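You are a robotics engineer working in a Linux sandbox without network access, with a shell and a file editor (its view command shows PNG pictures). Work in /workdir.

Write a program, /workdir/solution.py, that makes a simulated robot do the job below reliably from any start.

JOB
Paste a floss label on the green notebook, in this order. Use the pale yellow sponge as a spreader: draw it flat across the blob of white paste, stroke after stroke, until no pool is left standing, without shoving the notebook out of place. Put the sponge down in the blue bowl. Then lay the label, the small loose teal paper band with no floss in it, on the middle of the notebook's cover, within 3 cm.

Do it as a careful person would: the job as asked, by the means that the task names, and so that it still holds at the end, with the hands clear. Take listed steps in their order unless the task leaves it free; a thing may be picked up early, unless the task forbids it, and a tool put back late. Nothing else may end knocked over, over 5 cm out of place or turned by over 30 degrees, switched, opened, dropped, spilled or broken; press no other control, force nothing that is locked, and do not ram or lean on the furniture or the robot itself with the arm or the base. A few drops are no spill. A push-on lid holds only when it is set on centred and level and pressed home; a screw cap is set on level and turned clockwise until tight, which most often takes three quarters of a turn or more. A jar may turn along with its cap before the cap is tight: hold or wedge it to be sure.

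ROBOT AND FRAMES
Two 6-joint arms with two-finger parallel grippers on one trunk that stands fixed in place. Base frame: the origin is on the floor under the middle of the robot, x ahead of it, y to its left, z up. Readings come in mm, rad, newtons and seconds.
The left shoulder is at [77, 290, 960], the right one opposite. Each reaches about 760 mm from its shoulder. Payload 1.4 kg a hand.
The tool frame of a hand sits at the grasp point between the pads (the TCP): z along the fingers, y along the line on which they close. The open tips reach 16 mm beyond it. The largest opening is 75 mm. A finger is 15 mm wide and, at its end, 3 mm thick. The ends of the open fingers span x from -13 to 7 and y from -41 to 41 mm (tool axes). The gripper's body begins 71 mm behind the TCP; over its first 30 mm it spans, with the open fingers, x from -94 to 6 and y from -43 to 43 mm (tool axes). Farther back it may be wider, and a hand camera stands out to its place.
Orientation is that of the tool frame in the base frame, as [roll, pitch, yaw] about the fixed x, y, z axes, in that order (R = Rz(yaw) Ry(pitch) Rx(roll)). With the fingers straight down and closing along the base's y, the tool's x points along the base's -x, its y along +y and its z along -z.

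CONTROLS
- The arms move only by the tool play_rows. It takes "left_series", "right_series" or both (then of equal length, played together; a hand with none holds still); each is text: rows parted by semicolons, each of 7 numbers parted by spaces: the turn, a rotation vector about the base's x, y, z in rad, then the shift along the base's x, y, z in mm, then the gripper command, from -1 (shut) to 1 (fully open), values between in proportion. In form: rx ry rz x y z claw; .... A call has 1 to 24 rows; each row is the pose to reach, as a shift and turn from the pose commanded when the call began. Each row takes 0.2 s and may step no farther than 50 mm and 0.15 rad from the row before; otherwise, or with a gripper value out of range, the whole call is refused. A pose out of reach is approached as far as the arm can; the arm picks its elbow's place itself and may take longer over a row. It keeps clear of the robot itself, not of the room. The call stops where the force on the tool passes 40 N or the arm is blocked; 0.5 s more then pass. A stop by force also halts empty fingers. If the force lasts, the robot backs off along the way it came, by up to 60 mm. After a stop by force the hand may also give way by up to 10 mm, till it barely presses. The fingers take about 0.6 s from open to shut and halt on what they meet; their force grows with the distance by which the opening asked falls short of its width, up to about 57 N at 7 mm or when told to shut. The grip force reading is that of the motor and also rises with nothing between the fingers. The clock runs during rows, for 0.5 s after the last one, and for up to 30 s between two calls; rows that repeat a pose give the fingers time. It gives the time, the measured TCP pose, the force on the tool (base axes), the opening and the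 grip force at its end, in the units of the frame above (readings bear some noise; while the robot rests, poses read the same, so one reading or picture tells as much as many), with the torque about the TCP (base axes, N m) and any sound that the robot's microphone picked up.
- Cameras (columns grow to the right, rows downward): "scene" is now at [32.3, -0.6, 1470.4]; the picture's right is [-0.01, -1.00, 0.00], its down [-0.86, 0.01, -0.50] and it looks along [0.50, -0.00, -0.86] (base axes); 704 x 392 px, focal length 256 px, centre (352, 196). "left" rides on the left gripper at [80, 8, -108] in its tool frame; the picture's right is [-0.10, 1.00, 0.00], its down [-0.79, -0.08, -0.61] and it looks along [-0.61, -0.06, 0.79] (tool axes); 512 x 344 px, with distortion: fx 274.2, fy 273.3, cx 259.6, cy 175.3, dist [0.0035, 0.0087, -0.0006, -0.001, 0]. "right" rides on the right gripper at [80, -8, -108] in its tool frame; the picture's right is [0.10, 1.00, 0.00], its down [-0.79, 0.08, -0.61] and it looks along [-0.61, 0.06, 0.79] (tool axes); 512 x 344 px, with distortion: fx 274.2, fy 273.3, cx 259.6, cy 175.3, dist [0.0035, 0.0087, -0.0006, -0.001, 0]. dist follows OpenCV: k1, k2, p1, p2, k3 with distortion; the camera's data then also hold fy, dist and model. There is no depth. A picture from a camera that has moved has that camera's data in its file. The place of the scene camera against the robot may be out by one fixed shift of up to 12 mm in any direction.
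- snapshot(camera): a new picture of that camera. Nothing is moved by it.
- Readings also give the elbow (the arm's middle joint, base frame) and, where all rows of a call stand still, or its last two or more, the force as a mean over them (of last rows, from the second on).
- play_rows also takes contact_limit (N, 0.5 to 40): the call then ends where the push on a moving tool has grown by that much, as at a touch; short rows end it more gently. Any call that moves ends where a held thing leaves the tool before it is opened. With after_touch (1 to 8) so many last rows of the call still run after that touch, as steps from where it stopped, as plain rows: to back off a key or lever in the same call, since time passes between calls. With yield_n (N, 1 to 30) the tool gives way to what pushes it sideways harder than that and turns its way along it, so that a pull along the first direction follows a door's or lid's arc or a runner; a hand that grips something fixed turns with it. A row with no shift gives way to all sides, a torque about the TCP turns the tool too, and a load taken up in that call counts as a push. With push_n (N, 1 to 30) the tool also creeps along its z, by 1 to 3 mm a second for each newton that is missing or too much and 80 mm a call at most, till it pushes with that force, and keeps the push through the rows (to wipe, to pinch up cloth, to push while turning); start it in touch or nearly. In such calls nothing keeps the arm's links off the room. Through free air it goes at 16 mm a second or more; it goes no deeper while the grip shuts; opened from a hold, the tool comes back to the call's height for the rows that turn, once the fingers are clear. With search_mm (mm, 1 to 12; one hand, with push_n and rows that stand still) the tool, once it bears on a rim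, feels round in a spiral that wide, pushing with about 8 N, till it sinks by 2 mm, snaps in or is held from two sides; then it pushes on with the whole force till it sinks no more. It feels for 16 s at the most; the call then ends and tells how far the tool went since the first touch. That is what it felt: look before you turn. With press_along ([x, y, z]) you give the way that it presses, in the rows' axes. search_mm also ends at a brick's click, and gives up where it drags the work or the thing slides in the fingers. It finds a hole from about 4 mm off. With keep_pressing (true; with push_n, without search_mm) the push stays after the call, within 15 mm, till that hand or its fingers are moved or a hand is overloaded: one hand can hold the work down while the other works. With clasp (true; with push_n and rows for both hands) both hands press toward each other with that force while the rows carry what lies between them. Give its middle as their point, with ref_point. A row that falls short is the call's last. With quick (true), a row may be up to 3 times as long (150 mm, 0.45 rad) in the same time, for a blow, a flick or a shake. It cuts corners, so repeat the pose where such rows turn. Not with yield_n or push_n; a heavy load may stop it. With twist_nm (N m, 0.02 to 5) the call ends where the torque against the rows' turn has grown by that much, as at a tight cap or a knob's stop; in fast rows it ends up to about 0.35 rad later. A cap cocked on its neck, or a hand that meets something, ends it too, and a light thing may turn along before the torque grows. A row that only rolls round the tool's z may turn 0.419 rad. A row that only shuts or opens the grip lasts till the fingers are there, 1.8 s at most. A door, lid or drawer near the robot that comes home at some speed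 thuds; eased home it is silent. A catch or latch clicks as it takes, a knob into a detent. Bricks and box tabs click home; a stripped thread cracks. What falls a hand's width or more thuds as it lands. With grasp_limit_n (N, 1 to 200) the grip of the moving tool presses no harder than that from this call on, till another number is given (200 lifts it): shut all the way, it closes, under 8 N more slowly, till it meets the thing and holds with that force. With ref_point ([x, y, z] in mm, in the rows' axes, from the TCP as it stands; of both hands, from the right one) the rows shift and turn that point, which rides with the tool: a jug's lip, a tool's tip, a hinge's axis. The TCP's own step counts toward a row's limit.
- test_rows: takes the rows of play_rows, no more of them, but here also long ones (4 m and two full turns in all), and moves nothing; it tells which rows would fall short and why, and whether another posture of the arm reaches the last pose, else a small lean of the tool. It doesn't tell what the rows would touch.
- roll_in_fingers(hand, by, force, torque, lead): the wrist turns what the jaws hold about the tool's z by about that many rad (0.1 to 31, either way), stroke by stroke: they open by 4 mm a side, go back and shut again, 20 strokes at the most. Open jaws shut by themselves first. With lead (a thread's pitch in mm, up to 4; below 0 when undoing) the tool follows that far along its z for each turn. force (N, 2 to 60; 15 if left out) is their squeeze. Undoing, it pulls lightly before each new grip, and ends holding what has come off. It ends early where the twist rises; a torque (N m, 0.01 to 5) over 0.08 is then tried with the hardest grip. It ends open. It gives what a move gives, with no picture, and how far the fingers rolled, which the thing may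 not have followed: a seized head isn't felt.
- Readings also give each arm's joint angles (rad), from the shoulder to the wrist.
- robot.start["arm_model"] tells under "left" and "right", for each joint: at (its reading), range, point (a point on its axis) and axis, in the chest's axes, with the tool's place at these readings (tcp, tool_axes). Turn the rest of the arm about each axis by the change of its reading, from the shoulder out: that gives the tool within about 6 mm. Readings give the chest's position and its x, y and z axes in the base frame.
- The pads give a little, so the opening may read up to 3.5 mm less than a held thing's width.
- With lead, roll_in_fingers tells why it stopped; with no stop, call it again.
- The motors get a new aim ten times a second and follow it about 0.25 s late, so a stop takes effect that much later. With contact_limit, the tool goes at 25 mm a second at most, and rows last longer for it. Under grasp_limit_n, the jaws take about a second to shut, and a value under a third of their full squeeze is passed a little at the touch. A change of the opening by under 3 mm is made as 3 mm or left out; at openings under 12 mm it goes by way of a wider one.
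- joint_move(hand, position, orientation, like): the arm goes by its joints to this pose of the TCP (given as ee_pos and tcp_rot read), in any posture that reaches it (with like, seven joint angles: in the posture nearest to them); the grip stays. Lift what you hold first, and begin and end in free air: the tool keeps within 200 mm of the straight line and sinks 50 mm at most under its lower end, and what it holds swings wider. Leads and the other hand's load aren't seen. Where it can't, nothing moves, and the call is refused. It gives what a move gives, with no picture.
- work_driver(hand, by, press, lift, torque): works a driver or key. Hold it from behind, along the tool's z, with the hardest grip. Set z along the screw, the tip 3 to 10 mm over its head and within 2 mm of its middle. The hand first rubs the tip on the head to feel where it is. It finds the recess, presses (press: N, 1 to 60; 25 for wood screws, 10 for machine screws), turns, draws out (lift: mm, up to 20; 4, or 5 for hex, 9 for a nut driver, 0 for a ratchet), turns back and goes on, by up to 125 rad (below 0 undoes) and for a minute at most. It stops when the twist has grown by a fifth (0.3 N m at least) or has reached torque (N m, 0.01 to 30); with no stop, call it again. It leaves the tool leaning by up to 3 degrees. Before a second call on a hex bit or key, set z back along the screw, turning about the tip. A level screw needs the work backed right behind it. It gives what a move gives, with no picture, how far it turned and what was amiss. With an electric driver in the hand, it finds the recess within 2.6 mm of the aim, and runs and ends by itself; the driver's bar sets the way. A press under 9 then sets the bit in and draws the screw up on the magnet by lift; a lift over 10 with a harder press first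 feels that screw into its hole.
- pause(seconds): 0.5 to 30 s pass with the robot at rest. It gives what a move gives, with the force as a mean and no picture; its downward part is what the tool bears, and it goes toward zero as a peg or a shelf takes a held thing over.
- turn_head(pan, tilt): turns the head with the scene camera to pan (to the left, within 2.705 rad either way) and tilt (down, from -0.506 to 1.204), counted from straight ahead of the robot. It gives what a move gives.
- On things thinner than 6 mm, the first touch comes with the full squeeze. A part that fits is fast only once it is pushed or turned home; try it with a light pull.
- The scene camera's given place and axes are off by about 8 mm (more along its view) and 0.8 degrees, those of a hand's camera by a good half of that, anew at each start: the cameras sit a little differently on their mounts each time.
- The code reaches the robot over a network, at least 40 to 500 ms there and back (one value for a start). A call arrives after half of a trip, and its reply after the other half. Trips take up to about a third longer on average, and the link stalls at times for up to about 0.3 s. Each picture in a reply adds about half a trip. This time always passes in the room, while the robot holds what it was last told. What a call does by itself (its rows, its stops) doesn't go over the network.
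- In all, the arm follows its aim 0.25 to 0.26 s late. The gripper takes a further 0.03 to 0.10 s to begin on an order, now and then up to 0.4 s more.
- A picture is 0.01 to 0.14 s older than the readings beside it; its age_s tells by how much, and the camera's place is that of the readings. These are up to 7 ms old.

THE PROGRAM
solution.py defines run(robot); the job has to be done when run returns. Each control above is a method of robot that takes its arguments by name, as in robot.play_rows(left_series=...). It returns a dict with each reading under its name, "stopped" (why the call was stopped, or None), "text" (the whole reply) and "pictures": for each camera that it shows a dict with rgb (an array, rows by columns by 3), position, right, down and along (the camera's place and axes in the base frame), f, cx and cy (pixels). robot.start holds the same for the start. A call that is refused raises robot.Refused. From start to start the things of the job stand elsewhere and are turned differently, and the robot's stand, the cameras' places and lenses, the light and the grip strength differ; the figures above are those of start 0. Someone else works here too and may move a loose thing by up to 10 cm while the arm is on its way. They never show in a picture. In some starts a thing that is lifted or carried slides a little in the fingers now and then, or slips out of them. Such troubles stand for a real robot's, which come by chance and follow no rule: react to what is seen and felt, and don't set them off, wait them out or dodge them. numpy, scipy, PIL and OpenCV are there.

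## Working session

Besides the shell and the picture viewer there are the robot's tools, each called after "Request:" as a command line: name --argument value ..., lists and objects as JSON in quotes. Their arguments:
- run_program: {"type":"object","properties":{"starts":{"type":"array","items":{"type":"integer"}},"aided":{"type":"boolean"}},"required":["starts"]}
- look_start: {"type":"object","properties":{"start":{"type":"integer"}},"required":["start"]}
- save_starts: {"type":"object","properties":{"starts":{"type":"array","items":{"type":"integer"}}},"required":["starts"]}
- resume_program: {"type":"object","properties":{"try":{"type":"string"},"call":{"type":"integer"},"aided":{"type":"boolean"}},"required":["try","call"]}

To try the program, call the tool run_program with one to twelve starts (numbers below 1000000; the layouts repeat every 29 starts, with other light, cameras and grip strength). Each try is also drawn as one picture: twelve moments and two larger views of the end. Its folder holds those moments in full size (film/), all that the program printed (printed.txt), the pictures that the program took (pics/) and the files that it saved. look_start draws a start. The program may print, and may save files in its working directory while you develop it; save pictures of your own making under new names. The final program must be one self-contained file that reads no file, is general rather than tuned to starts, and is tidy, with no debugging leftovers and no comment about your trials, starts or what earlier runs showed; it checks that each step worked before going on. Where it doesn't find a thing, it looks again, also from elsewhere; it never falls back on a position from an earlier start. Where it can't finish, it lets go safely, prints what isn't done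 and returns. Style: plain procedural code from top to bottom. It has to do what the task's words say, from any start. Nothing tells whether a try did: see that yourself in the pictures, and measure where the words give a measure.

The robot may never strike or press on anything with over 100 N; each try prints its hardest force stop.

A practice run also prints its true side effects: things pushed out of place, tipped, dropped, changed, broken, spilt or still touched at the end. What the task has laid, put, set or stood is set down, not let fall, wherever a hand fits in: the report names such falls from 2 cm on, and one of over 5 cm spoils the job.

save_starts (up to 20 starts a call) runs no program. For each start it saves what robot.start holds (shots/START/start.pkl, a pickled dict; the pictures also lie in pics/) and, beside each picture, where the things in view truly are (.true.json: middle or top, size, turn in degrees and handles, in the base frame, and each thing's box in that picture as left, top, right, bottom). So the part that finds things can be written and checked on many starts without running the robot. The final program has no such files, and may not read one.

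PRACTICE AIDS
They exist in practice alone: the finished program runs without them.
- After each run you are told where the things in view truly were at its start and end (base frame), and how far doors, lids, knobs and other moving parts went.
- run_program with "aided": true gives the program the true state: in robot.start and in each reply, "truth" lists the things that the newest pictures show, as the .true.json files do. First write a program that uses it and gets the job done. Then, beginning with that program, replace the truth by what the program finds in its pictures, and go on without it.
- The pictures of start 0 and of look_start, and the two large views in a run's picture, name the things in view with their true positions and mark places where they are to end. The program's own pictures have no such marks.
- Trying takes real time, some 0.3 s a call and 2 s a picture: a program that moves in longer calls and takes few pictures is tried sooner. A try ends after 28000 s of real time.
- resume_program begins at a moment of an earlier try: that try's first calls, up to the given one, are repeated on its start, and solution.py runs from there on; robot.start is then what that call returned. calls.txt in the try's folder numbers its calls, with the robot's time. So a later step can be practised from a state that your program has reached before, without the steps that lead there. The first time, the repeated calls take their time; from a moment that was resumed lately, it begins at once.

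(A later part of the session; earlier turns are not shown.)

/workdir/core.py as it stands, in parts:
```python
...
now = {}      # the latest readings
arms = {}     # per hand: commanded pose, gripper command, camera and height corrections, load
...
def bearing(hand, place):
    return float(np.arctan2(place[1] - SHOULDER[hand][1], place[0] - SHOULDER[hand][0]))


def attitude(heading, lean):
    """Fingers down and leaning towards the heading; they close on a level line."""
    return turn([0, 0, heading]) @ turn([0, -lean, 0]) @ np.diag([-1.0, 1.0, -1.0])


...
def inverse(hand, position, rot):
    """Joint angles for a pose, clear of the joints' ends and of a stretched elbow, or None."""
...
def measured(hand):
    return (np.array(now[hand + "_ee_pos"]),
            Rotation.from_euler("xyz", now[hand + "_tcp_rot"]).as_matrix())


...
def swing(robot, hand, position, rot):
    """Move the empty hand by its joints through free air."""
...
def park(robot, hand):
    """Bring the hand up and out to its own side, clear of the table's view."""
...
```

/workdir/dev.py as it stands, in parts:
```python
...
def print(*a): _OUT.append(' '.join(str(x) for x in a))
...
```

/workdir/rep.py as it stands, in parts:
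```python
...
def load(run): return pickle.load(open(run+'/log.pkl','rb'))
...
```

```bash
cd /workdir; head -40 runs/014_start8/trace.txt | cut -c1-200; echo; awk '/take label/{c++} c>=2' runs/014_start6/trace.txt | head -120 | cut -c1-180
```

```text
    #1 join t2 [132.7, 561.7, 958.8] F[3.1, 4.8, 2.8] gap 75.0/0.0  
    #2 join t4 [132.7, -561.8, 959.4] F[2.0, -2.7, 1.4] gap 75.0/0.1  
  #4 snap0 scene
find notebook -> [464 61 1.57]  err [24 11] z766
find bowl -> [367 -369 1.01]  err [4.54 -6.40] z788
find sponge -> [397 -98 3.09]  err [15 5.65] z774
find label -> [330 446 1.32]  err [26 35] z763
survey notebook label -> True 
locate_label -> True 
    #5 join t8 [291.7, 425.4, 890.1] F[2.0, 2.2, 1.9] gap 75.0/0.1  
    #6 play t9 [291.0, 424.9, 889.6] F[3.6, 2.0, 1.5] gap 75.0/0.1  
  #7 snap1 left
find label [330 446 1.32] 170 -> [310 401 1.50]  err [5.92 -10] z763
approach label -> True 
choose_grasp label [0.44 0.58 0.72] -> (-0.07, 0.44) 
    #8 play t11 [309.1, 397.7, 802.7] F[-0.5, 1.8, 2.8] gap 75.0/0.2  
      move left [310 401 805] [R] -> True  err [-0.80 -3.20 -2.80]
  #9 snap2 left
find label [310 401 1.50] 130 -> [302 404 1.51]  err [-2.29 -6.53] z763
choose_grasp label [0.44 0.58 0.72] -> (-0.06, 0.44) 
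    #10 play t12 [300.8, 402.1, 805.1] F[2.8, -0.6, -1.4] gap 75.0/0.1  
      move left [302 404 805] [R] -> True  err [-0.90 -2.40 -0.40]
  #11 snap3 left
find label [302 404 1.51] 130 -> [302 406 1.52]  err [-2.45 -5.04] z763
    #12 play t14 [299.8, 403.6, 796.6] F[1.0, -1.0, 1.7] gap 46.0/0.0  ["left hand out of reach, approached as far as the arm can:row 1 (row 1: the arm would meet the robot's body; short by 4.0 mm and
      move left [302 406 795] [R] -> False  err [-1.70 -2.40 1.10]
take label [0.44 0.58 0.72] -> False  lift 0.0 mounts ([-0.45 0.27 3.83], [0.05 -0.24 3.60], [-0.04 0.14 3.94]) offset [-8 5.07]
    #13 play t16 [299.7, 403.6, 796.6] F[0.4, -0.3, 1.8] gap 46.0/0.1  
    #14 play t17 [298.6, 403.5, 795.7] F[0.1, -0.6, 1.6] gap 42.0/0.0  
    #15 play t18 [298.2, 403.1, 831.0] F[-1.1, -2.0, -2.2] gap 42.0/0.0  
      move left [299 404 831] [R] -> True  err [-0.40 -0.40 0.30]
let_go left -> None 
    #16 play t20 [295.9, 403.4, 899.1] F[1.8, -0.9, -1.4] gap 42.0/0.2  
      move left [298 403 900] [R] -> True  err [-2.30 0.30 -0.90]
    #17 join t21 [133.3, 557.6, 958.7] F[-0.8, -0.1, -0.4] gap 42.0/0.1  
  #18 snap4 scene
find notebook -> [456 66 1.56]  err [16 16] z766
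find bowl -> [358 -364 2.91]  err [-3.90 -1.15] z788
find sponge -> [389 -94 3.03]  err [6.70 10] z774
find label -> [321 451 1.32]  err [17 40] z763

take label [0.44 0.58 0.72] -> True  lift -7.9 mounts ([2.05 -2.21 -2.91], [11 -5.41 -17], [2.91 -1.49 -3.66], [2.54 -1.70 -3.38]) offset [3.50 16]
  #60 snap12 left
    #61 play t72 [395.0, 209.8, 801.5] F[-2.5, -0.1, 0.1] gap 26.0/5.9  
      move left [393 210 802] [R] -> True  err [2.10 -0.00 -0.60]
    #62 play t73 [390.2, 210.5, 773.7] F[0.4, -0.5, 1.7] gap 26.0/6.7  
      move left [393 210 776] [R] -> True  err [-2.70 0.70 -2.40]
    #63 play t74 [390.8, 210.0, 771.2] F[-0.6, -0.4, 2.7] gap 26.0/6.5  
    #64 play t75 [390.1, 210.5, 768.9] F[-0.7, 0.1, 3.5] gap 26.0/6.2  
    #65 play t76 [390.1, 210.4, 768.9] F[-2.0, 1.4, 6.2] gap 26.0/5.7  
    #66 play t78 [390.1, 210.3, 768.9] F[-3.7, 1.3, 10.2] gap 26.0/6.5  
touch_down left -> True 
    #67 play t79 [390.1, 210.2, 768.9] F[0.0, -0.3, 0.8] gap 26.0/6.3  
    #68 play t80 [390.1, 210.2, 768.9] F[0.1, -0.8, -0.1] gap 42.0/0.1  
    #69 play t82 [390.8, 210.1, 804.6] F[0.0, 0.5, -2.4] gap 42.0/0.0  
      move left [390 210 804] [R] -> True  err [0.70 -0.10 0.70]
set_down left [396 206 0.72] 760.00 -0.97 -> True 
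    #70 play t83 [391.3, 210.3, 901.5] F[-0.9, 0.6, -2.4] gap 42.0/0.1  
      move left [391 210 900] [R] -> True  err [0.50 0.20 1.50]
    #71 join t85 [133.0, 558.7, 958.2] F[-1.0, -3.9, -2.8] gap 42.0/0.0  
  #72 snap13 scene
find notebook -> [537 50 1.59]  err [-3.25 4.56] z766
find bowl -> [441 -317 0.05]  err [-8 4.52] z788
find sponge -> [494 -106 0.29]  err [-3.60 4.09] z774
find label -> [393 207 0.65]  err [-1.89 7] z763
survey notebook label -> True 
locate_label -> True 
    #73 join t87 [350.7, 218.8, 890.5] F[3.5, 0.9, 1.5] gap 42.0/0.0  
    #74 play t89 [350.4, 218.3, 890.5] F[1.8, -0.6, 0.3] gap 75.0/0.0  
  #75 snap14 left
find label [393 207 0.65] 170 -> [382 212 0.63]  err [-13 12] z763
approach label -> True 
choose_grasp label [0.44 0.58 0.72] -> (-0.95, 0.44) 
    #76 play t91 [379.2, 212.2, 795.2] F[1.4, -0.7, 1.9] gap 75.0/0.1  
      move left [382 212 798] [R] -> True  err [-2.60 0.10 -2.40]
  #77 snap15 left
find label [382 212 0.63] 130 -> [390 209 0.66]  err [-5.39 9] z763
choose_grasp label [0.44 0.58 0.72] -> (-0.91, 0.44) 
    #78 play t92 [389.1, 209.3, 796.7] F[-3.1, 1.4, 1.3] gap 75.0/0.0  
      move left [390 209 798] [R] -> True  err [-0.50 0.50 -0.90]
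  #79 snap16 left
find label [390 209 0.66] 130 -> [390 207 0.66]  err [-4.52 6.87] z763
    #80 play t94 [388.5, 208.7, 785.9] F[1.2, -0.4, 1.8] gap 63.2/0.0  
      move left [390 207 788] [R] -> True  err [-2.00 1.80 -1.70]
    #81 play t95 [387.0, 207.7, 774.5] F[-2.8, 0.9, 1.3] gap 48.2/0.2  
      move left [390 207 777] [R] -> True  err [-3.50 0.80 -2.10]
    #82 play t96 [386.5, 207.6, 771.2] F[-1.1, 0.7, 1.8] gap 45.2/0.0  
    #83 play t97 [387.2, 207.6, 768.6] F[0.7, 0.1, 1.4] gap 45.2/0.1  
    #84 play t98 [387.9, 207.5, 767.0] F[0.2, 1.1, 3.7] gap 45.2/0.0  
    #85 play t99 [387.9, 207.5, 766.9] F[-1.5, 1.3, 6.3] gap 45.0/0.0  
    #86 play t100 [388.0, 207.5, 766.9] F[-3.3, 1.4, 10.3] gap 45.0/0.0  
touch_down left -> True 
  #87 snap17 left
find label [390 207 0.66] 50 -> [394 204 0.70]  err [-0.74 3.58] z763
    #88 play t102 [390.7, 207.7, 796.8] F[-0.3, -0.4, -2.1] gap 45.2/0.1  
      move left [388 208 795] [R] -> True  err [2.70 0.20 1.90]
choose_grasp label [0.44 0.58 0.72] -> (-0.87, 0.44) 
    #89 play t103 [395.6, 203.8, 794.1] F[-2.4, 2.1, 0.6] gap 45.2/0.0  
      move left [394 204 795] [R] -> True  err [1.30 0.20 -0.80]
  #90 snap18 left
find label [394 204 0.70] 130 -> [393 204 0.66]  err [-2.06 3.96] z763
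    #91 play t104 [390.8, 204.6, 782.0] F[3.0, 1.9, 1.6] gap 45.2/0.1  
      move left [393 204 785] [R] -> True  err [-2.10 0.60 -2.90]
    #92 play t105 [390.1, 205.0, 770.7] F[0.3, 0.1, 2.2] gap 45.2/0.0  
      move left [393 204 774] [R] -> True  err [-2.80 1.00 -3.20]
    #93 play t106 [391.0, 204.7, 768.3] F[0.7, 0.3, 1.4] gap 45.2/0.0  
    #94 play t107 [390.7, 204.8, 767.1] F[-0.2, 0.9, 3.7] gap 45.2/0.1  
    #95 play t108 [390.8, 204.8, 767.1] F[-2.1, 1.2, 6.8] gap 45.0/0.0  
    #96 play t110 [390.8, 204.6, 767.1] F[-3.2, 1.8, 9.6] gap 45.0/0.1  
touch_down left -> True 
  #97 snap19 left
find label [393 204 0.66] 50 -> [395 204 0.70]  err [-0.47 3.83] z763
    #98 play t111 [390.9, 204.7, 767.0] F[-1.1, 0.4, 0.6] gap 45.0/0.0  
    #99 play t117 [390.2, 203.6, 767.6] F[0.2, 0.4, 2.1] gap 30.2/3.2  
    #100 play t118 [390.7, 203.8, 804.8] F[2.9, 0.2, -3.7] gap 16.8/0.1  
      move left [390 204 803] [R] -> True  err [0.50 0.20 2.20]
take label [0.44 0.58 0.72] -> True  lift -10.4 mounts ([2.05 -2.21 -2.91], [11 -5.41 -17], [2.91 -1.49 -3.66], [2.54 -1.70 -3.38], [1.87 -2.42 -2.81], [2.04 -2.36 -2.98]) offset [
  #101 snap20 left
    #102 play t120 [390.0, 207.5, 800.8] F[1.4, 0.2, -0.1] gap 0.0/16.4  
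      move left [391 207 801] [R] -> False  err [-0.90 0.50 0.20]
    #103 play t122 [389.7, 207.8, 800.5] F[0.3, 0.2, -0.7] gap 0.0/17.0  
    #104 play t123 [389.8, 207.9, 800.6] F[0.1, 0.1, -1.1] gap 41.5/0.1  
    #105 play t124 [391.2, 208.0, 837.5] F[0.1, 0.1, -2.1] gap 41.5/0.1  
      move left [390 208 836] [R] -> True  err [1.40 0.10 1.90]
let_go left -> None 
    #106 play t126 [392.3, 207.8, 901.9] F[1.3, 0.7, -1.3] gap 41.5/0.1  
      move left [391 208 900] [R] -> True  err [1.10 -0.20 1.90]
    #107 join t128 [131.8, 560.1, 960.4] F[1.1, -2.4, -3.0] gap 41.5/0.0  
  #108 snap21 scene
find notebook -> [538 46 1.59]  err [-1.87 1.39] z766
find bowl -> [442 -320 0.31]  err [-6.73 1.53] z788
find sponge -> [496 -110 0.28]  err [-2.49 0.50] z774
find label -> [392 201 0.70]  err [-0.18 3.75] z763
survey notebook label -> True 
locate_label -> True 
    #109 join t130 [350.8, 213.4, 892.9] F[2.7, -0.4, 1.8] gap 41.5/0.1  
    #110 play t131 [350.6, 213.0, 892.8] F[-0.4, 0.9, 1.3] gap 74.5/0.2  
  #111 snap22 left
find label [392 201 0.70] 170 -> [381 209 0.70]  err [-11 12] z763
approach label -> True 
choose_grasp label [0.44 0.58 0.72] -> (-0.87, 0.44) 
    #112 play t134 [377.2, 208.5, 792.0] F[-4.8, 0.4, 1.2] gap 74.5/0.1  
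      move left [381 209 795] [R] -> True  err [-3.40 -0.30 -3.10]
  #113 snap23 left
find label [381 209 0.70] 130 -> [389 204 0.71]  err [-2.85 7] z763
choose_grasp label [0.44 0.58 0.72] -> (-0.86, 0.44) 
    #114 play t135 [388.5, 204.3, 794.5] F[-2.7, 1.5, 0.6] gap 74.5/0.1  
      move left [389 204 795] [R] -> True  err [-0.60 0.30 -0.60]
  #115 snap24 left
find label [389 204 0.71] 130 -> [389 202 0.72]  err [-2.55 4.68] z763
    #116 play t137 [385.3, 201.7, 781.1] F[2.4, 0.0, 0.7] gap 56.5/0.1  
      move left [389 202 785] [R] -> True  err [-4.20 0.00 -4.00]
    #117 play t138 [389.3, 201.5, 772.9] F[0.5, -0.6, 1.7] gap 44.5/0.1  
      move left [389 202 774] [R] -> True  err [-0.20 -0.20 -1.20]
    #118 play t139 [390.4, 201.5, 769.9] F[-0.1, 0.4, 1.5] gap 44.5/0.0  
    #119 play t140 [391.0, 201.7, 767.7] F[0.5, 1.0, 2.7] gap 44.5/0.2  
    #120 play t142 [391.2, 201.3, 766.4] F[0.7, 0.2, 4.5] gap 44.5/0.0  
    #121 play t143 [391.4, 201.8, 766.5] F[-1.6, 0.3, 7.3] gap 44.5/0.1  
touch_down left -> True 
  #122 snap25 left
find label [389 202 0.72] 50 -> [392 202 0.72]  err [0.42 4.65] z763
```

```bash
cd /workdir; grep -n "find notebook\|take label\|choose_grasp\|set_down" runs/014_start14/trace.txt | cut -c1-160; python3 - <<'E'
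import pickle
for e in pickle.load(open('runs/014_start14/log.pkl','rb')):
    t=e[4]; print(e[0],e[1],{k:v['centre'] for k,v in t.items() if k in('notebook','label')})
E
```

```text
4:find notebook -> [554 -11 1.57]  err [14 -11] z766
15:choose_grasp label [0.61 0.75 0.89] -> (-0.86, 0.61) 
20:choose_grasp label [0.61 0.75 0.89] -> (-0.92, 0.61) 
25:choose_grasp label [0.61 0.75 0.89] -> (-0.88, 0.61) 
48:take label [0.61 0.75 0.89] -> True  lift -5.7 mounts ([-2.58 0.84 -1.92], [-1.10 0.08 -1.38], [-2.35 0.78 -2.09], [-2.33 1.00 -2.22]) offset [-18 10]
62:set_down left [599 129 0.66] 760.00 0.39 -> True 
67:find notebook -> [538 -5.24 1.56]  err [-2.67 -1.24] z766
78:choose_grasp label [0.52 0.66 0.80] -> (0.37, 0.52) 
98:take label [0.52 0.66 0.80] -> True  lift -4.2 mounts ([-2.58 0.84 -1.92], [-1.10 0.08 -1.38], [-2.35 0.78 -2.09], [-2.33 1.00 -2.22], [-3.40 0.81 -2.03], [-
113:set_down left [599 129 0.66] 760.00 -1.01 -> True 
118:find notebook -> [540 -2.42 1.56]  err [-0.98 1.58] z766
129:choose_grasp label [0.52 0.66 0.80] -> (-0.99, 0.52) 
149:take label [0.52 0.66 0.80] -> True  lift -4.4 mounts ([-2.58 0.84 -1.92], [-1.10 0.08 -1.38], [-2.35 0.78 -2.09], [-2.33 1.00 -2.22], [-3.40 0.81 -2.03], [
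165:set_down left [599 129 0.66] 760.00 -0.31 -> True 
170:find notebook -> [540 -3.56 1.57]  err [-0.68 1.44] z766
181:choose_grasp label [0.52 0.66 0.80] -> (-0.30, 0.52) 
186:choose_grasp label [0.52 0.66 0.80] -> (-0.27, 0.52) 
191:choose_grasp label [0.52 0.66 0.80] -> (-0.31, 0.52) 
212:take label [0.52 0.66 0.80] -> True  lift -5.9 mounts ([-2.58 0.84 -1.92], [-1.10 0.08 -1.38], [-2.35 0.78 -2.09], [-2.33 1.00 -2.22], [-3.40 0.81 -2.03], [
227:set_down left [599 129 0.66] 760.00 -0.01 -> True 
4 scene {'label': [583.0, 138.0, 763.0], 'notebook': [540.0, 0.0, 766.0]}
7 left {'label': [583.0, 138.0, 763.0], 'notebook': [540.0, 0.0, 766.0]}
9 left {'label': [583.0, 138.0, 763.0], 'notebook': [540.0, 0.0, 766.0]}
11 left {'label': [583.0, 138.0, 763.0], 'notebook': [540.0, 0.0, 766.0]}
13 left {'label': [583.0, 138.0, 763.0], 'notebook': [540.0, 0.0, 766.0]}
23 left {'label': [583.0, 138.0, 763.0], 'notebook': [540.0, 0.0, 766.0]}
27 left {'label': [583.0, 139.0, 797.0], 'notebook': [540.0, 0.0, 766.0]}
38 scene {'label': [599.0, 126.0, 763.0], 'notebook': [541.0, -4.0, 766.0]}
41 left {'label': [599.0, 126.0, 763.0], 'notebook': [541.0, -4.0, 766.0]}
43 left {'label': [599.0, 126.0, 763.0], 'notebook': [541.0, -4.0, 766.0]}
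50 left {'label': [599.0, 126.0, 763.0], 'notebook': [541.0, -4.0, 766.0]}
54 left {'label': [596.0, 129.0, 795.0], 'notebook': [541.0, -4.0, 766.0]}
66 scene {'label': [593.0, 128.0, 763.0], 'notebook': [541.0, -4.0, 766.0]}
69 left {'label': [593.0, 128.0, 763.0], 'notebook': [541.0, -4.0, 766.0]}
71 left {'label': [593.0, 128.0, 763.0], 'notebook': [541.0, -4.0, 766.0]}
78 left {'label': [593.0, 128.0, 763.0], 'notebook': [541.0, -4.0, 766.0]}
82 left {'label': [591.0, 127.0, 797.0], 'notebook': [541.0, -4.0, 766.0]}
95 scene {'label': [597.0, 125.0, 763.0], 'notebook': [541.0, -5.0, 766.0]}
98 left {'label': [597.0, 125.0, 763.0], 'notebook': [541.0, -5.0, 766.0]}
100 left {'label': [597.0, 125.0, 763.0], 'notebook': [541.0, -5.0, 766.0]}
102 left {'label': [597.0, 125.0, 763.0], 'notebook': [541.0, -5.0, 766.0]}
104 left {'label': [597.0, 125.0, 763.0], 'notebook': [541.0, -5.0, 766.0]}
112 left {'label': [597.0, 125.0, 763.0], 'notebook': [541.0, -5.0, 766.0]}
116 left {'label': [597.0, 127.0, 798.0], 'notebook': [541.0, -5.0, 766.0]}
```

```bash
cd /workdir; grep -m1 "meet the robot" runs/014_start8/trace.txt; awk '/snap25/{c++} c>=1' runs/014_start6/trace.txt | head -12 | cut -c1-180; python3 - <<'E'
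import pickle,numpy as np
from PIL import Image
L=pickle.load(open('runs/014_start6/log.pkl','rb'))
ims=[]
for i,e in enumerate(L):
    if e[1]=='left' and e[3]['left_ee_pos'][2]<785 or i in (12,20,26):
        print(i,e[3]['left_ee_pos'],e[3]['left_finger_gap'],e[4].get('label',{}).get('centre'))
        ims.append(np.array(Image.fromarray(np.array(e[2]['rgb'],np.uint8)[90:230,170:340]).resize((340,280),Image.LANCZOS)))
while len(ims)%4: ims.append(ims[0]*0)
Image.fromarray(np.vstack([np.hstack(ims[i:i+4]) for i in range(0,len(ims),4)])).save('/tmp/a.png')
E
```

```text
    #12 play t14 [299.8, 403.6, 796.6] F[1.0, -1.0, 1.7] gap 46.0/0.0  ["left hand out of reach, approached as far as the arm can:row 1 (row 1: the arm would meet the robot's body; short by 4.0 mm and 0.0 rad)"]
  #122 snap25 left
find label [389 202 0.72] 50 -> [392 202 0.72]  err [0.42 4.65] z763
    #123 play t144 [391.4, 201.5, 766.4] F[-0.6, -0.3, 0.2] gap 44.5/0.1  
    #124 play t150 [389.3, 199.9, 767.1] F[-0.3, 0.5, 2.6] gap 28.8/2.8  
    #125 play t152 [390.5, 199.8, 805.0] F[3.4, 0.2, -1.9] gap 12.2/0.0  
      move left [389 200 802] [R] -> True  err [1.20 -0.10 2.90]
take label [0.44 0.58 0.72] -> True  lift -11.0 mounts ([2.05 -2.21 -2.91], [11 -5.41 -17], [2.91 -1.49 -3.66], [2.54 -1.70 -3.38], [1.87 -2.42 -2.81], [2.04 -2.36 -2.98], [1.31 -2
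  #126 snap26 left
    #127 play t154 [390.9, 205.5, 802.6] F[-0.5, 1.0, 0.0] gap 0.0/45.6  
      move left [391 206 800] [R] -> False  err [0.20 -0.00 2.50]
    #128 play t156 [391.0, 205.7, 802.6] F[0.5, 0.1, 0.5] gap 0.0/44.8  
    #129 play t157 [391.0, 205.7, 802.6] F[-0.3, 0.3, 0.1] gap 42.2/0.0  
3 [384.7, 230.4, 766.8] 45.8 [400.0, 214.0, 763.0]
5 [396.9, 217.6, 768.5] 46.0 [400.0, 214.0, 763.0]
11 [386.9, 209.2, 769.6] 47.0 [392.0, 199.0, 763.0]
12 [385.1, 213.7, 806.5] 26.0 [392.0, 210.0, 801.0]
17 [388.0, 207.5, 766.9] 45.0 [395.0, 200.0, 763.0]
19 [390.8, 204.6, 767.1] 45.0 [395.0, 200.0, 763.0]
20 [390.7, 203.8, 804.8] 16.8 [392.0, 197.0, 763.0]
25 [391.4, 201.8, 766.5] 44.5 [392.0, 197.0, 763.0]
26 [390.5, 199.8, 805.0] 12.2 [389.0, 195.0, 763.0]
```

View /tmp/a.png

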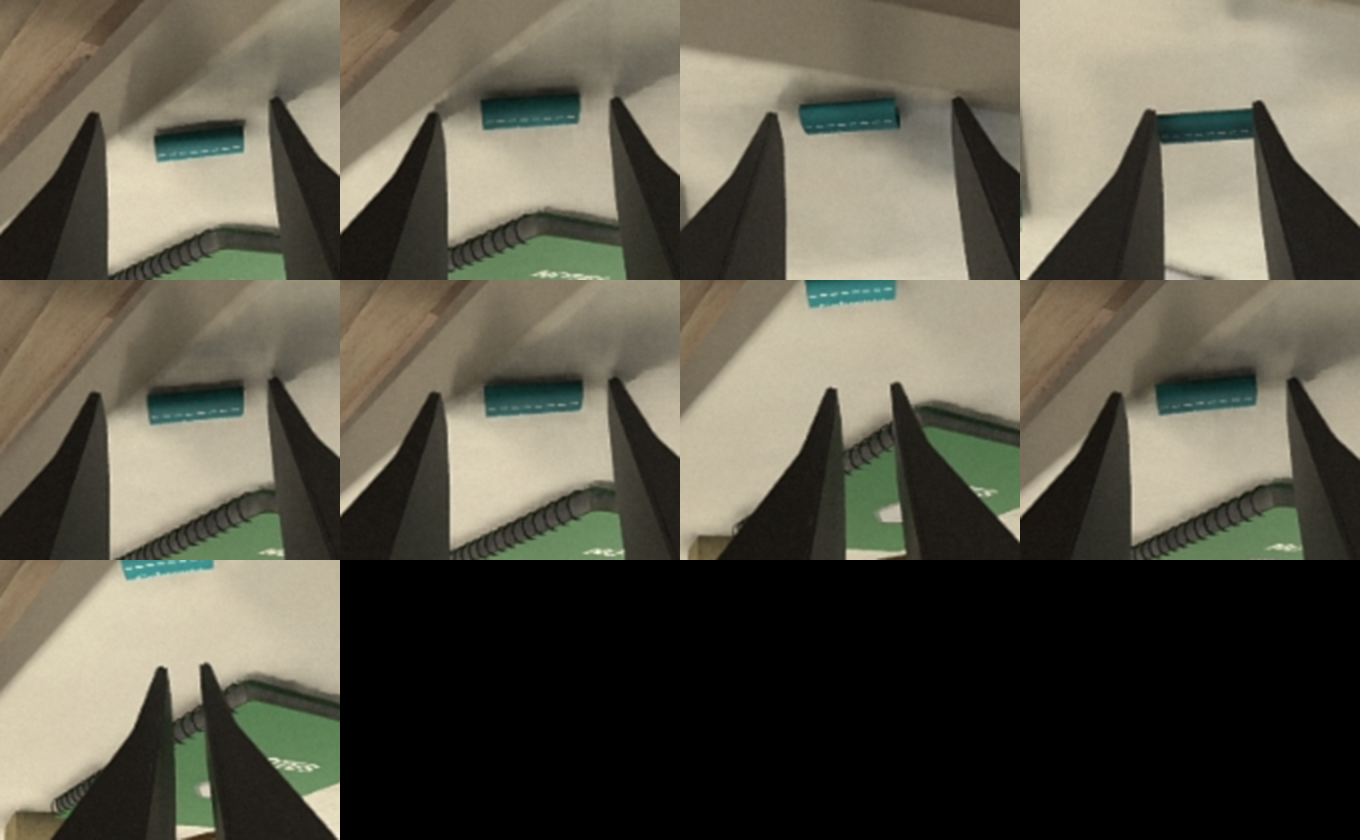

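```bash
cd /workdir; grep -v "^    #.* play.*  $" runs/013_start12/trace.txt | grep -v "move right.*True" | cut -c1-230 | head -120
```

```text
    #1 join t2 [132.8, 561.8, 959.4] F[1.4, 2.1, 0.0] gap 75.1/0.1  
    #2 join t4 [132.6, -561.9, 959.1] F[2.0, -1.4, 0.6] gap 75.1/0.1  
  #4 snap0 scene
find notebook -> [429 43 1.56]  err [-11 -6.93] z766
find bowl -> [414 -369 1.94]  err [-16 -5.76] z788
find sponge -> [359 -131 2.14]  err [-12 -5.99] z774
find label -> [827 361 1.53]  err [336 -36] z763
survey notebook bowl sponge -> True 
    #5 join t9 [320.7, -151.7, 892.3] F[0.8, 0.1, 1.0] gap 75.1/0.1  
  #7 snap1 right
find sponge [359 -131 2.14] 170 -> [389 -99 2.24]  err [18 26] z774
approach sponge -> True 
choose_grasp right [389 -99 2.24] [0.21 0.38 0.56 0.73] -> (-0.90, 0.21) 
  #9 snap2 right
find sponge [389 -99 2.24] 130 -> [372 -111 2.21]  err [1.13 14] z774
choose_grasp right [372 -111 2.21] [0.21 0.38 0.56 0.73] -> (-0.93, 0.21) 
  #11 snap3 right
find sponge [372 -111 2.21] 130 -> [374 -115 2.22]  err [2.65 10] z774
touch_down right -> True 
  #17 snap4 right
find sponge [374 -115 2.22] 50 -> [367 -110 2.20]  err [-4.47 15] z774
take sponge [0.21 0.38 0.56 0.73] -> True  lift 3.6 mounts ([6.33 -1.34 2.14], [6.65 -0.78 2.89]) offset [-23 -11]
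free_spot [367 -110 2.20] 0.61 -> [367 -140] 
touch_down right -> True 
set_down right [367 -140] 760.00 0.48 -> True 
choose_grasp right [367 -140 0.48] [0.61 0.72 0.82] -> (0.48, 0.61) 
  #38 snap5 right
find sponge [367 -140 0.48] 130 -> [363 -144 0.51]  err [5.16 11] z774
touch_down right -> True 
  #44 snap6 right
find sponge [363 -144 0.51] 50 -> [347 -150 0.51]  err [-11 4.82] z774
take sponge [0.61 0.72 0.82] -> True  lift 10.5 mounts ([6.33 -1.34 2.14], [6.65 -0.78 2.89]) offset [-42 -21]
fetch_sponge -> True 
  #49 snap7 right
find notebook [388 22 1.56] 200 -> [437 59 1.64]  err [-3.31 9] z766
  #51 snap8 right
find notebook [437 59 1.64] 200 -> [443 61 1.62]  err [2.90 11] z766
sight right notebook 809.00 ((-15, -62), (-60, 62)) -> <> 
find_paste 1371 0 [-1.65 5.94] 20.89
touch_down right -> True 
stroke [441 67 0.00] 1 -> True 
  #61 snap9 right
find notebook [443 61 1.62] 200 -> [417 29 0.05]  err [-23 -21] z766
  #63 snap10 right
find notebook [417 29 0.05] 200 -> [471 29 0.07]  err [31 -21] z766
  #65 snap11 right
find notebook [471 29 0.07] 200 -> [436 21 0.17]  err [-4.25 -29] z766
  #67 snap12 right
find notebook [436 21 0.17] 200 -> [468 41 3.16]  err [28 -9] z766
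  #69 snap13 right
find notebook [468 41 3.16] 200 -> [438 70 1.57]  err [-1.73 20] z766
  #71 snap14 right
find notebook [438 70 1.57] 200 -> [459 55 1.12]  err [19 5.15] z766
sight right notebook 809.00 ((-15, -62), (-60, 62)) -> None 
spread_paste -> False 
touch_down right -> True 
set_down right [356 -146 793] 760.00 0.48 -> True 
let_go right -> None 
    #84 join t119 [132.2, -558.7, 957.8] F[-1.5, 2.2, -2.6] gap 61.5/0.0  
  #85 snap15 scene
find notebook -> [387 23 1.57]  err [-53 -27] z766
find bowl -> [372 -390 2.19]  err [-58 -27] z788
find sponge -> [301 -183 0.49]  err [-55 -28] z774
find label -> [438 368 2.24]  err [-53 -29] z763
survey notebook bowl sponge -> True 
    #86 join t122 [261.0, -201.1, 889.6] F[2.5, 2.0, 0.7] gap 61.5/0.0  
  #88 snap16 right
find sponge [301 -183 0.49] 170 -> [365 -145 0.55]  err [9 10] z774
approach sponge -> True 
choose_grasp right [365 -145 0.55] [0.61 0.72 0.82] -> (0.55, 0.61) 
  #90 snap17 right
find sponge [365 -145 0.55] 130 -> [355 -147 0.52]  err [-1.50 8] z774
choose_grasp right [355 -147 0.52] [0.61 0.72 0.82] -> (0.52, 0.61) 
  #92 snap18 right
find sponge [355 -147 0.52] 130 -> [356 -145 0.52]  err [0.18 10] z774
touch_down right -> True 
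  #99 snap19 right
find sponge [356 -145 0.52] 50 -> [346 -150 0.51]  err [-10 5.44] z774
take sponge [0.61 0.72 0.82] -> True  lift 10.5 mounts ([6.33 -1.34 2.14], [6.65 -0.78 2.89], [5.40 -0.65 2.90]) offset [-60 -26]
free_spot [346 -150 0.51] 0.61 -> [346 -155] 
touch_down right -> True 
set_down right [346 -155] 760.00 0.47 -> True 
choose_grasp right [346 -155 0.47] [0.61 0.72 0.82] -> (0.47, 0.61) 
  #113 snap20 right
find sponge [346 -155 0.47] 130 -> [348 -156 0.46]  err [1.43 8] z774
touch_down right -> True 
  #120 snap21 right
find sponge [348 -156 0.46] 50 -> [337 -159 0.47]  err [-10 5.22] z774
take sponge [0.61 0.72 0.82] -> True  lift 10.5 mounts ([6.33 -1.34 2.14], [6.65 -0.78 2.89], [5.40 -0.65 2.90]) offset [-69 -30]
free_spot [337 -159 0.47] 0.61 -> [337 -159] 
touch_down right -> True 
set_down right [337 -159] 760.00 0.47 -> True 
choose_grasp right [337 -159 0.47] [0.61 0.72 0.82] -> (0.47, 0.61) 
  #134 snap22 right
find sponge [337 -159 0.47] 130 -> [339 -159 0.49]  err [0.91 9] z774
touch_down right -> True 
  #140 snap23 right
find sponge [339 -159 0.49] 50 -> [329 -163 3.64]  err [-9 5.23] z774
take sponge [0.61 0.72 0.82] -> True  lift 10.5 mounts ([6.33 -1.34 2.14], [6.65 -0.78 2.89], [5.40 -0.65 2.90]) offset [-78 -34]
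free_spot [329 -163 3.64] 0.61 -> [329 -163] 
touch_down right -> True 
set_down right [329 -163] 760.00 0.47 -> True 
fetch_sponge -> False 
spread_paste -> False 
let_go right -> None 
    #157 join t220 [131.8, -559.0, 959.6] F[-0.9, 3.6, -1.1] gap 61.5/0.2  
  #158 snap24 scene
find notebook -> [351 10 1.57]  err [-89 -40] z766
find bowl -> [336 -403 2.51]  err [-94 -40] z788
find sponge -> [236 -212 0.44]  err [-92 -41] z774
find label -> [748 336 2.58]  err [257 -61] z763
survey notebook bowl sponge -> True 
   REFUSED joint_move it found no way there; nothing moved
    #159 play t224 [166.6, -388.1, 924.9] F[-0.4, -0.4, 3.0] gap 61.5/0.0  ["right hand out of reach, approached as far as the arm can:row 7 (row 7: the arm would meet the robot's body; short by 3.0 mm and 0.017 rad)"]
      move right [196 -232 890] [R] -> False  err [-30 -156 35]
   REFUSED joint_move it found no way there; nothing moved
    #160 play t225 [166.9, -387.8, 924.8] F[2.2, -2.7, 5.0] gap 61.5/0.1  ["right hand out of reach, approached as far as the arm can:row 1 (row 1: the arm would meet the robot's body; short by 20.0 mm and 0.122 rad)"]
      move right [165 -247 890] [R] -> False  err [2.10 -140 35]
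approach sponge -> False 
fetch_sponge -> False 
```

```bash
cd /workdir; cp core.py /tmp/core_new.py; python3 rep.py runs/013_start12 8 9 10 14
```

```text
(no output)
```

View /tmp/a.png

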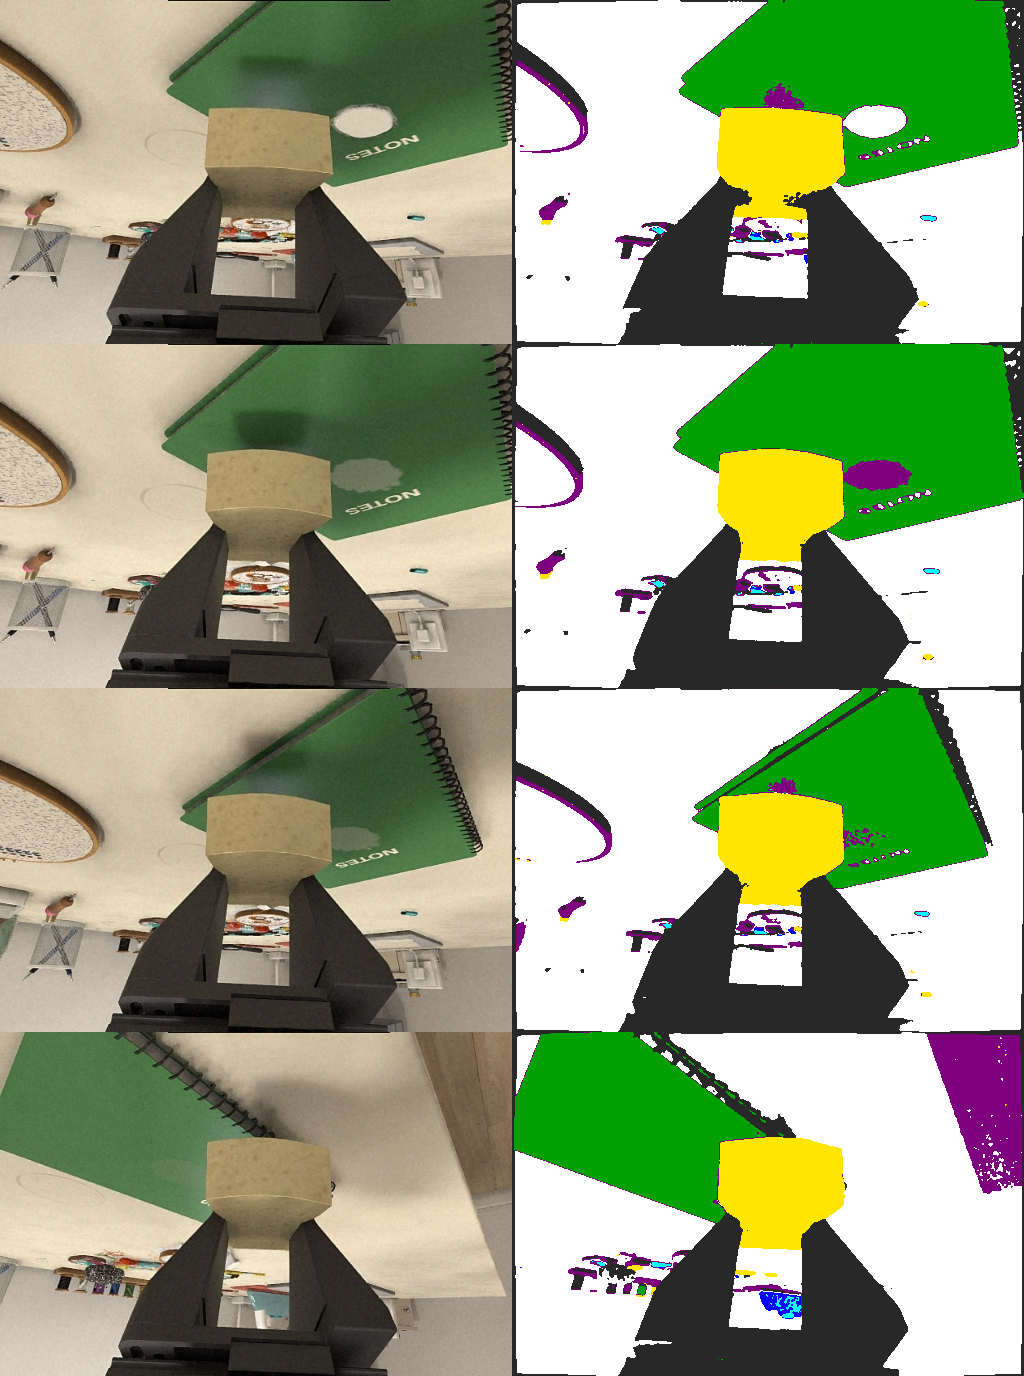

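```bash
cd /workdir; sed -n '/^def square/,/^def track/p' core.py; cat jumps.py; python3 jumps.py runs/013_start* 2>&1 | cut -c1-200 | head -40; cat paste.py; grep -h "find_paste" runs/013_start11/trace.txt runs/013_start18/trace.txt; python3 paste.py runs/013_start11 runs/013_start18 runs/013_start13 runs/013_start15
```

```text
def square(middle, half, cell):
    """The x and y of the cells of a square round the middle."""
    return np.moveaxis(np.mgrid[-half:half + cell:cell, -half:half + cell:cell], 0, 2) + middle[:2]


def top_view(view, layer, grid, z, outside=0):
    """A layer of the picture as it lies on the cells of a level grid at height z."""
    pixels = project(view, np.dstack([grid, np.full(grid.shape[:2], z)])).reshape(grid.shape)
    return cv2.remap(layer.astype(np.float32), pixels.astype(np.float32), None, cv2.INTER_LINEAR,
                     borderValue=outside)


def survey(robot, *needed):
    """Park both hands and find the things with the scene camera, looking about if need be."""
    for hand in arms:
        park(robot, hand)
    places.clear()
    for pan, tilt in ((0, 1.0), (0.45, 1.1), (-0.45, 1.1), (0, 0.75)):
        if np.abs(np.subtract(now["head pan, tilt"], (pan, tilt))).max() > 0.02:
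            now.update(robot.turn_head(pan=pan, tilt=tilt))
        view = look(robot, "scene")
        if pan == 0 and tilt == 1.0:
            job["overview"] = view
        for name in ("notebook", "bowl", "sponge", "label"):
            if name not in places and (place := find(view, name)) is not None:
                places[name] = place
        if all(name in places for name in needed):
            break
    return all(name in places for name in needed)


def track(view, name, within):
import rep, core, numpy as np, sys
for run in sys.argv[1:]:
    L=rep.load(run); last={}; out=[]
    for i,e in enumerate(L):
        for n,t in e[4].items():
            c=t['centre']
            if n in last and core.apart(c,last[n])>(15 if n in core.HAND else 3): out.append('%d:%s%s->%s'%(i,n[0],np.int32(last[n][:2]),np.int32(c)))
            last[n]=c
    print(run[5:],' '.join(out).replace('  ',' '))
013_start11 4:s[ 317 -200]->[472 -10 821] 12:s[468 -11]->[ 380 -388 859] 13:s[ 380 -388]->[ 413 -395 779] 18:l[299 224]->[370 104 802] 19:l[370 104]->[435 61 776]
013_start12 5:s[ 371 -125]->[ 358 -155 774] 7:s[ 358 -155]->[426 -45 822] 8:s[426 -45]->[476 -14 823] 10:s[475 -11]->[450 -39 819] 11:s[450 -39]->[501 -40 822] 12:s[501 -40]->[355  9 818] 13:s[355  9]
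013_start13 6:s[ 325 -164]->[461 -4 820] 10:s[471 -14]->[ 355 -335 861] 11:s[ 355 -335]->[ 394 -331 779] 18:l[466 430]->[373 86 810] 19:l[373 86]->[420 62 776] 23:l[420 62]->[369 98 806] 24:l[369 98]-
013_start14 6:s[ 520 -177]->[556 -53 821] 7:s[556 -53]->[548 -68 818] 10:s[549 -67]->[ 486 -409 856] 11:s[ 486 -409]->[ 516 -396 779] 16:l[583 138]->[468 40 808] 17:l[468 40]->[529  7 776]
013_start15 4:s[417 -79]->[474 39 820] 8:s[481 40]->[ 380 -311 858] 9:s[ 380 -311]->[ 409 -317 779] 14:l[336 266]->[365 138 802] 15:l[365 138]->[432 98 776]
013_start16 4:s[ 474 -236]->[563 -4 821] 8:s[567 -13]->[ 537 -394 856] 9:s[ 537 -394]->[ 568 -400 779] 14:l[416 324]->[184 202  3]
013_start17 6:s[ 435 -129]->[563 -7 821] 10:s[591  2]->[ 478 -333 856] 11:s[ 478 -333]->[ 518 -333 779] 18:l[395 211]->[465 89 805] 19:l[465 89]->[537 51 776]
013_start18 4:s[ 366 -111]->[514 -9 820] 11:s[512 -18]->[ 481 -362 859] 12:s[ 481 -362]->[ 506 -360 779] 17:l[440 343]->[426 92 804] 18:l[426 92]->[492 51 776]
013_start19 4:s[ 408 -193]->[510 -61 821] 8:s[516 -60]->[ 438 -335 856] 9:s[ 438 -335]->[ 479 -338 779] 18:l[549 240]->[420 43 803] 19:l[420 43]->[482  2 776]
013_start6 5:s[ 498 -110]->[560 -13 822] 9:s[573 -19]->[ 407 -312 858] 10:s[ 407 -312]->[ 449 -324 779] 23:l[409 206]->[463 78 809] 24:l[463 78]->[524 51 776]
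# top views of the cover's middle for each look in the spreading step
import rep, core, numpy as np, cv2, sys
from PIL import Image, ImageDraw
rows=[]
for run in sys.argv[1:]:
    L=rep.load(run); row=[]
    for i,e in enumerate(L):
        if e[1]=='scene' or not e[5][e[1]]['load']: continue
        if 'notebook' not in e[6]: continue
        pos=np.array(e[3][e[1]+'_ee_pos'])
        if core.apart(pos,e[6]['notebook'])>110: continue
        v=rep.view_of(e); p=core.find(v,'notebook')
        if p is None: continue
        pic=e[2]; K=np.array([[pic['f'],0,pic['cx']],[0,pic['fy'],pic['cy']],[0,0,1]])
        rgb=cv2.undistort(np.ascontiguousarray(pic['rgb'],np.uint8),K,np.array(pic['dist'],float))
        g=np.moveaxis(np.mgrid[45:-45:-0.5,45:-45:-0.5],0,2)+p[:2]
        px=core.project(v,np.dstack([g,np.full(g.shape[:2],774.)])).astype(np.float32).reshape(g.shape)
        im=Image.fromarray(cv2.remap(rgb,px,None,cv2.INTER_CUBIC)); ImageDraw.Draw(im).text((2,2),run[5:]+' %d%s'%(i,e[1][0]),fill=(255,255,0)); row.append(np.array(im))
    rows.append(row[:8])
n=max(len(r) for r in rows)
cols=[np.vstack(r+[np.zeros((180,180,3),np.uint8)]*(n-len(r))) for r in rows]
Image.fromarray(np.hstack(cols)).save('/tmp/a.png')
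find_paste 1222 0 [-1.71 3.91] 19.72
find_paste 0 13 [-1.71 3.91] 19.72
find_paste 0 12 [-1.71 3.91] 19.72
find_paste 0 7 [-1.71 3.91] 19.72
find_paste 0 7 [-1.71 3.91] 19.72
find_paste 0 12 [-1.71 3.91] 19.72
find_paste 0 9 [-1.71 3.91] 19.72
find_paste 0 10 [-1.71 3.91] 19.72
find_paste 1083 0 [-1.80 0.28] 18.57
find_paste 0 3 [-1.80 0.28] 18.57
find_paste 0 3 [-1.80 0.28] 18.57
find_paste 0 4 [-1.80 0.28] 18.57
find_paste 0 3 [-1.80 0.28] 18.57
find_paste 0 5 [-1.80 0.28] 18.57
find_paste 0 0 [-1.80 0.28] 18.57
```

View /tmp/a.png

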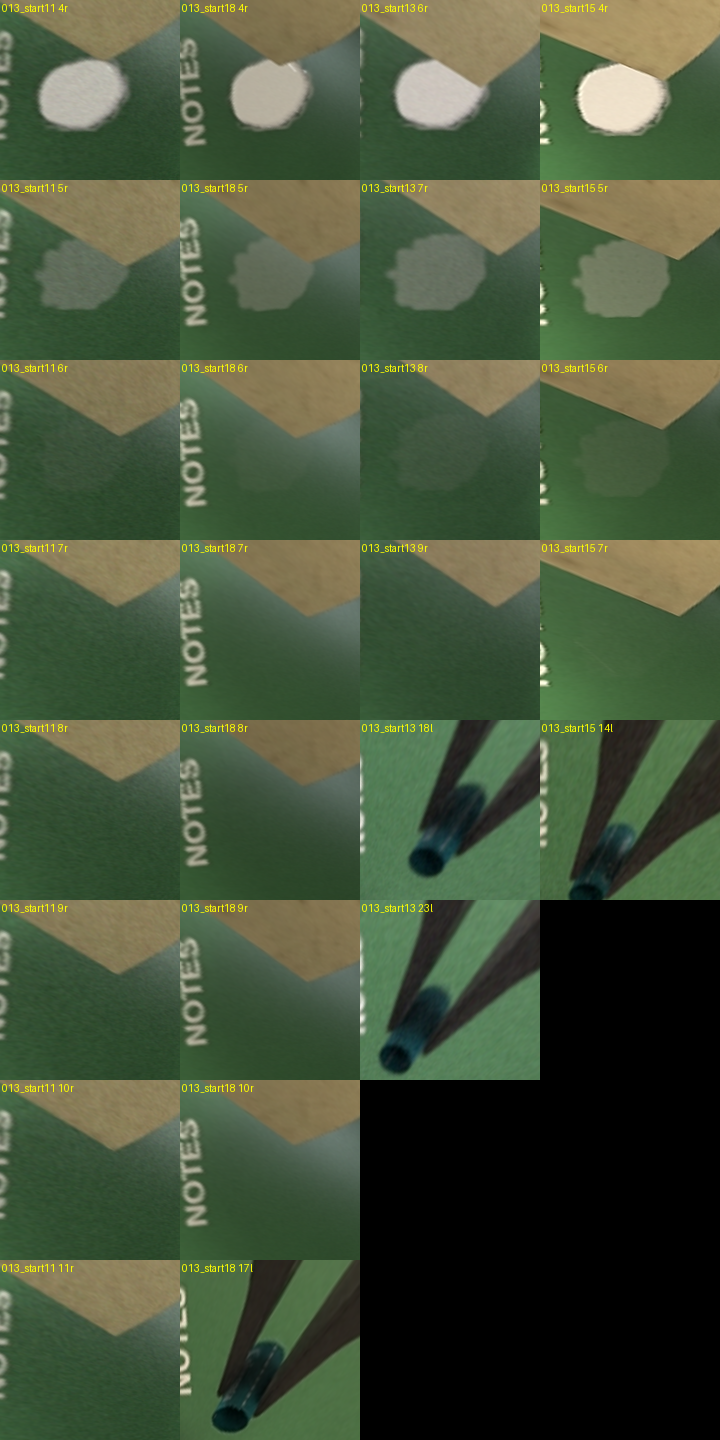

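```bash
cd /workdir; cat > dev_test.py <<'E'

def run(robot):
    now.update(robot.start)
    for hand in ("left", "right"):
        arms[hand] = {"model": robot.start["arm_model"][hand], "aim": measured(hand), "claw": 1,
                      "load": None, "mounts": [], "lift": 0.0}
    for h in arms: park(robot,h)
    swing(robot,'left',np.array([330,330,890.]),attitude(0,0.26))
    swing(robot,'right',np.array([330,-250,890.]),attitude(0,0.26))
    out=[]
    def t(hand,p,rot):
        arm=arms[hand]
        row=np.r_[Rotation.from_matrix(rot @ arm["aim"][1].T).as_rotvec(),p-arm['aim'][0],1]
        return robot.test_rows(**{hand+'_series':' '.join('%.4f'%v for v in row)})
    print(t('left',np.array([302,406,778.]),attitude(-0.06,0.44)))
    print(t('left',np.array([402,406,778.]),attitude(-0.06,0.44)))
    for hand,ys in (('left',(140,220,300,400,460)),('right',(-80,-140,-200,-260))):
      for y in ys:
        for x in (280,310,350):
            s=''
            for lean in ((10,25) if hand=='left' else (12,35,45)):
                s+=' | %d '%lean
                for sk in ((-1.5,-0.75,0,0.75,1.5) if lean<30 else (-0.6,0,0.6)):
                    p=np.array([x,y,778.]); rot=attitude(bearing(hand,p)+sk,np.radians(lean))
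                    if inverse(hand,p,rot) is None: s+='-'; continue
                    r=t(hand,p,rot); s+='B' if 'body' in r['text'] else ('?' if 'short by' in r['text'] else 'o')
            out.append('%s %d %d %s'%(hand,x,y,s))
    print('\n'.join(out))
E
cat core.py dev_test.py > solution.py
```

```text
(no output)
```

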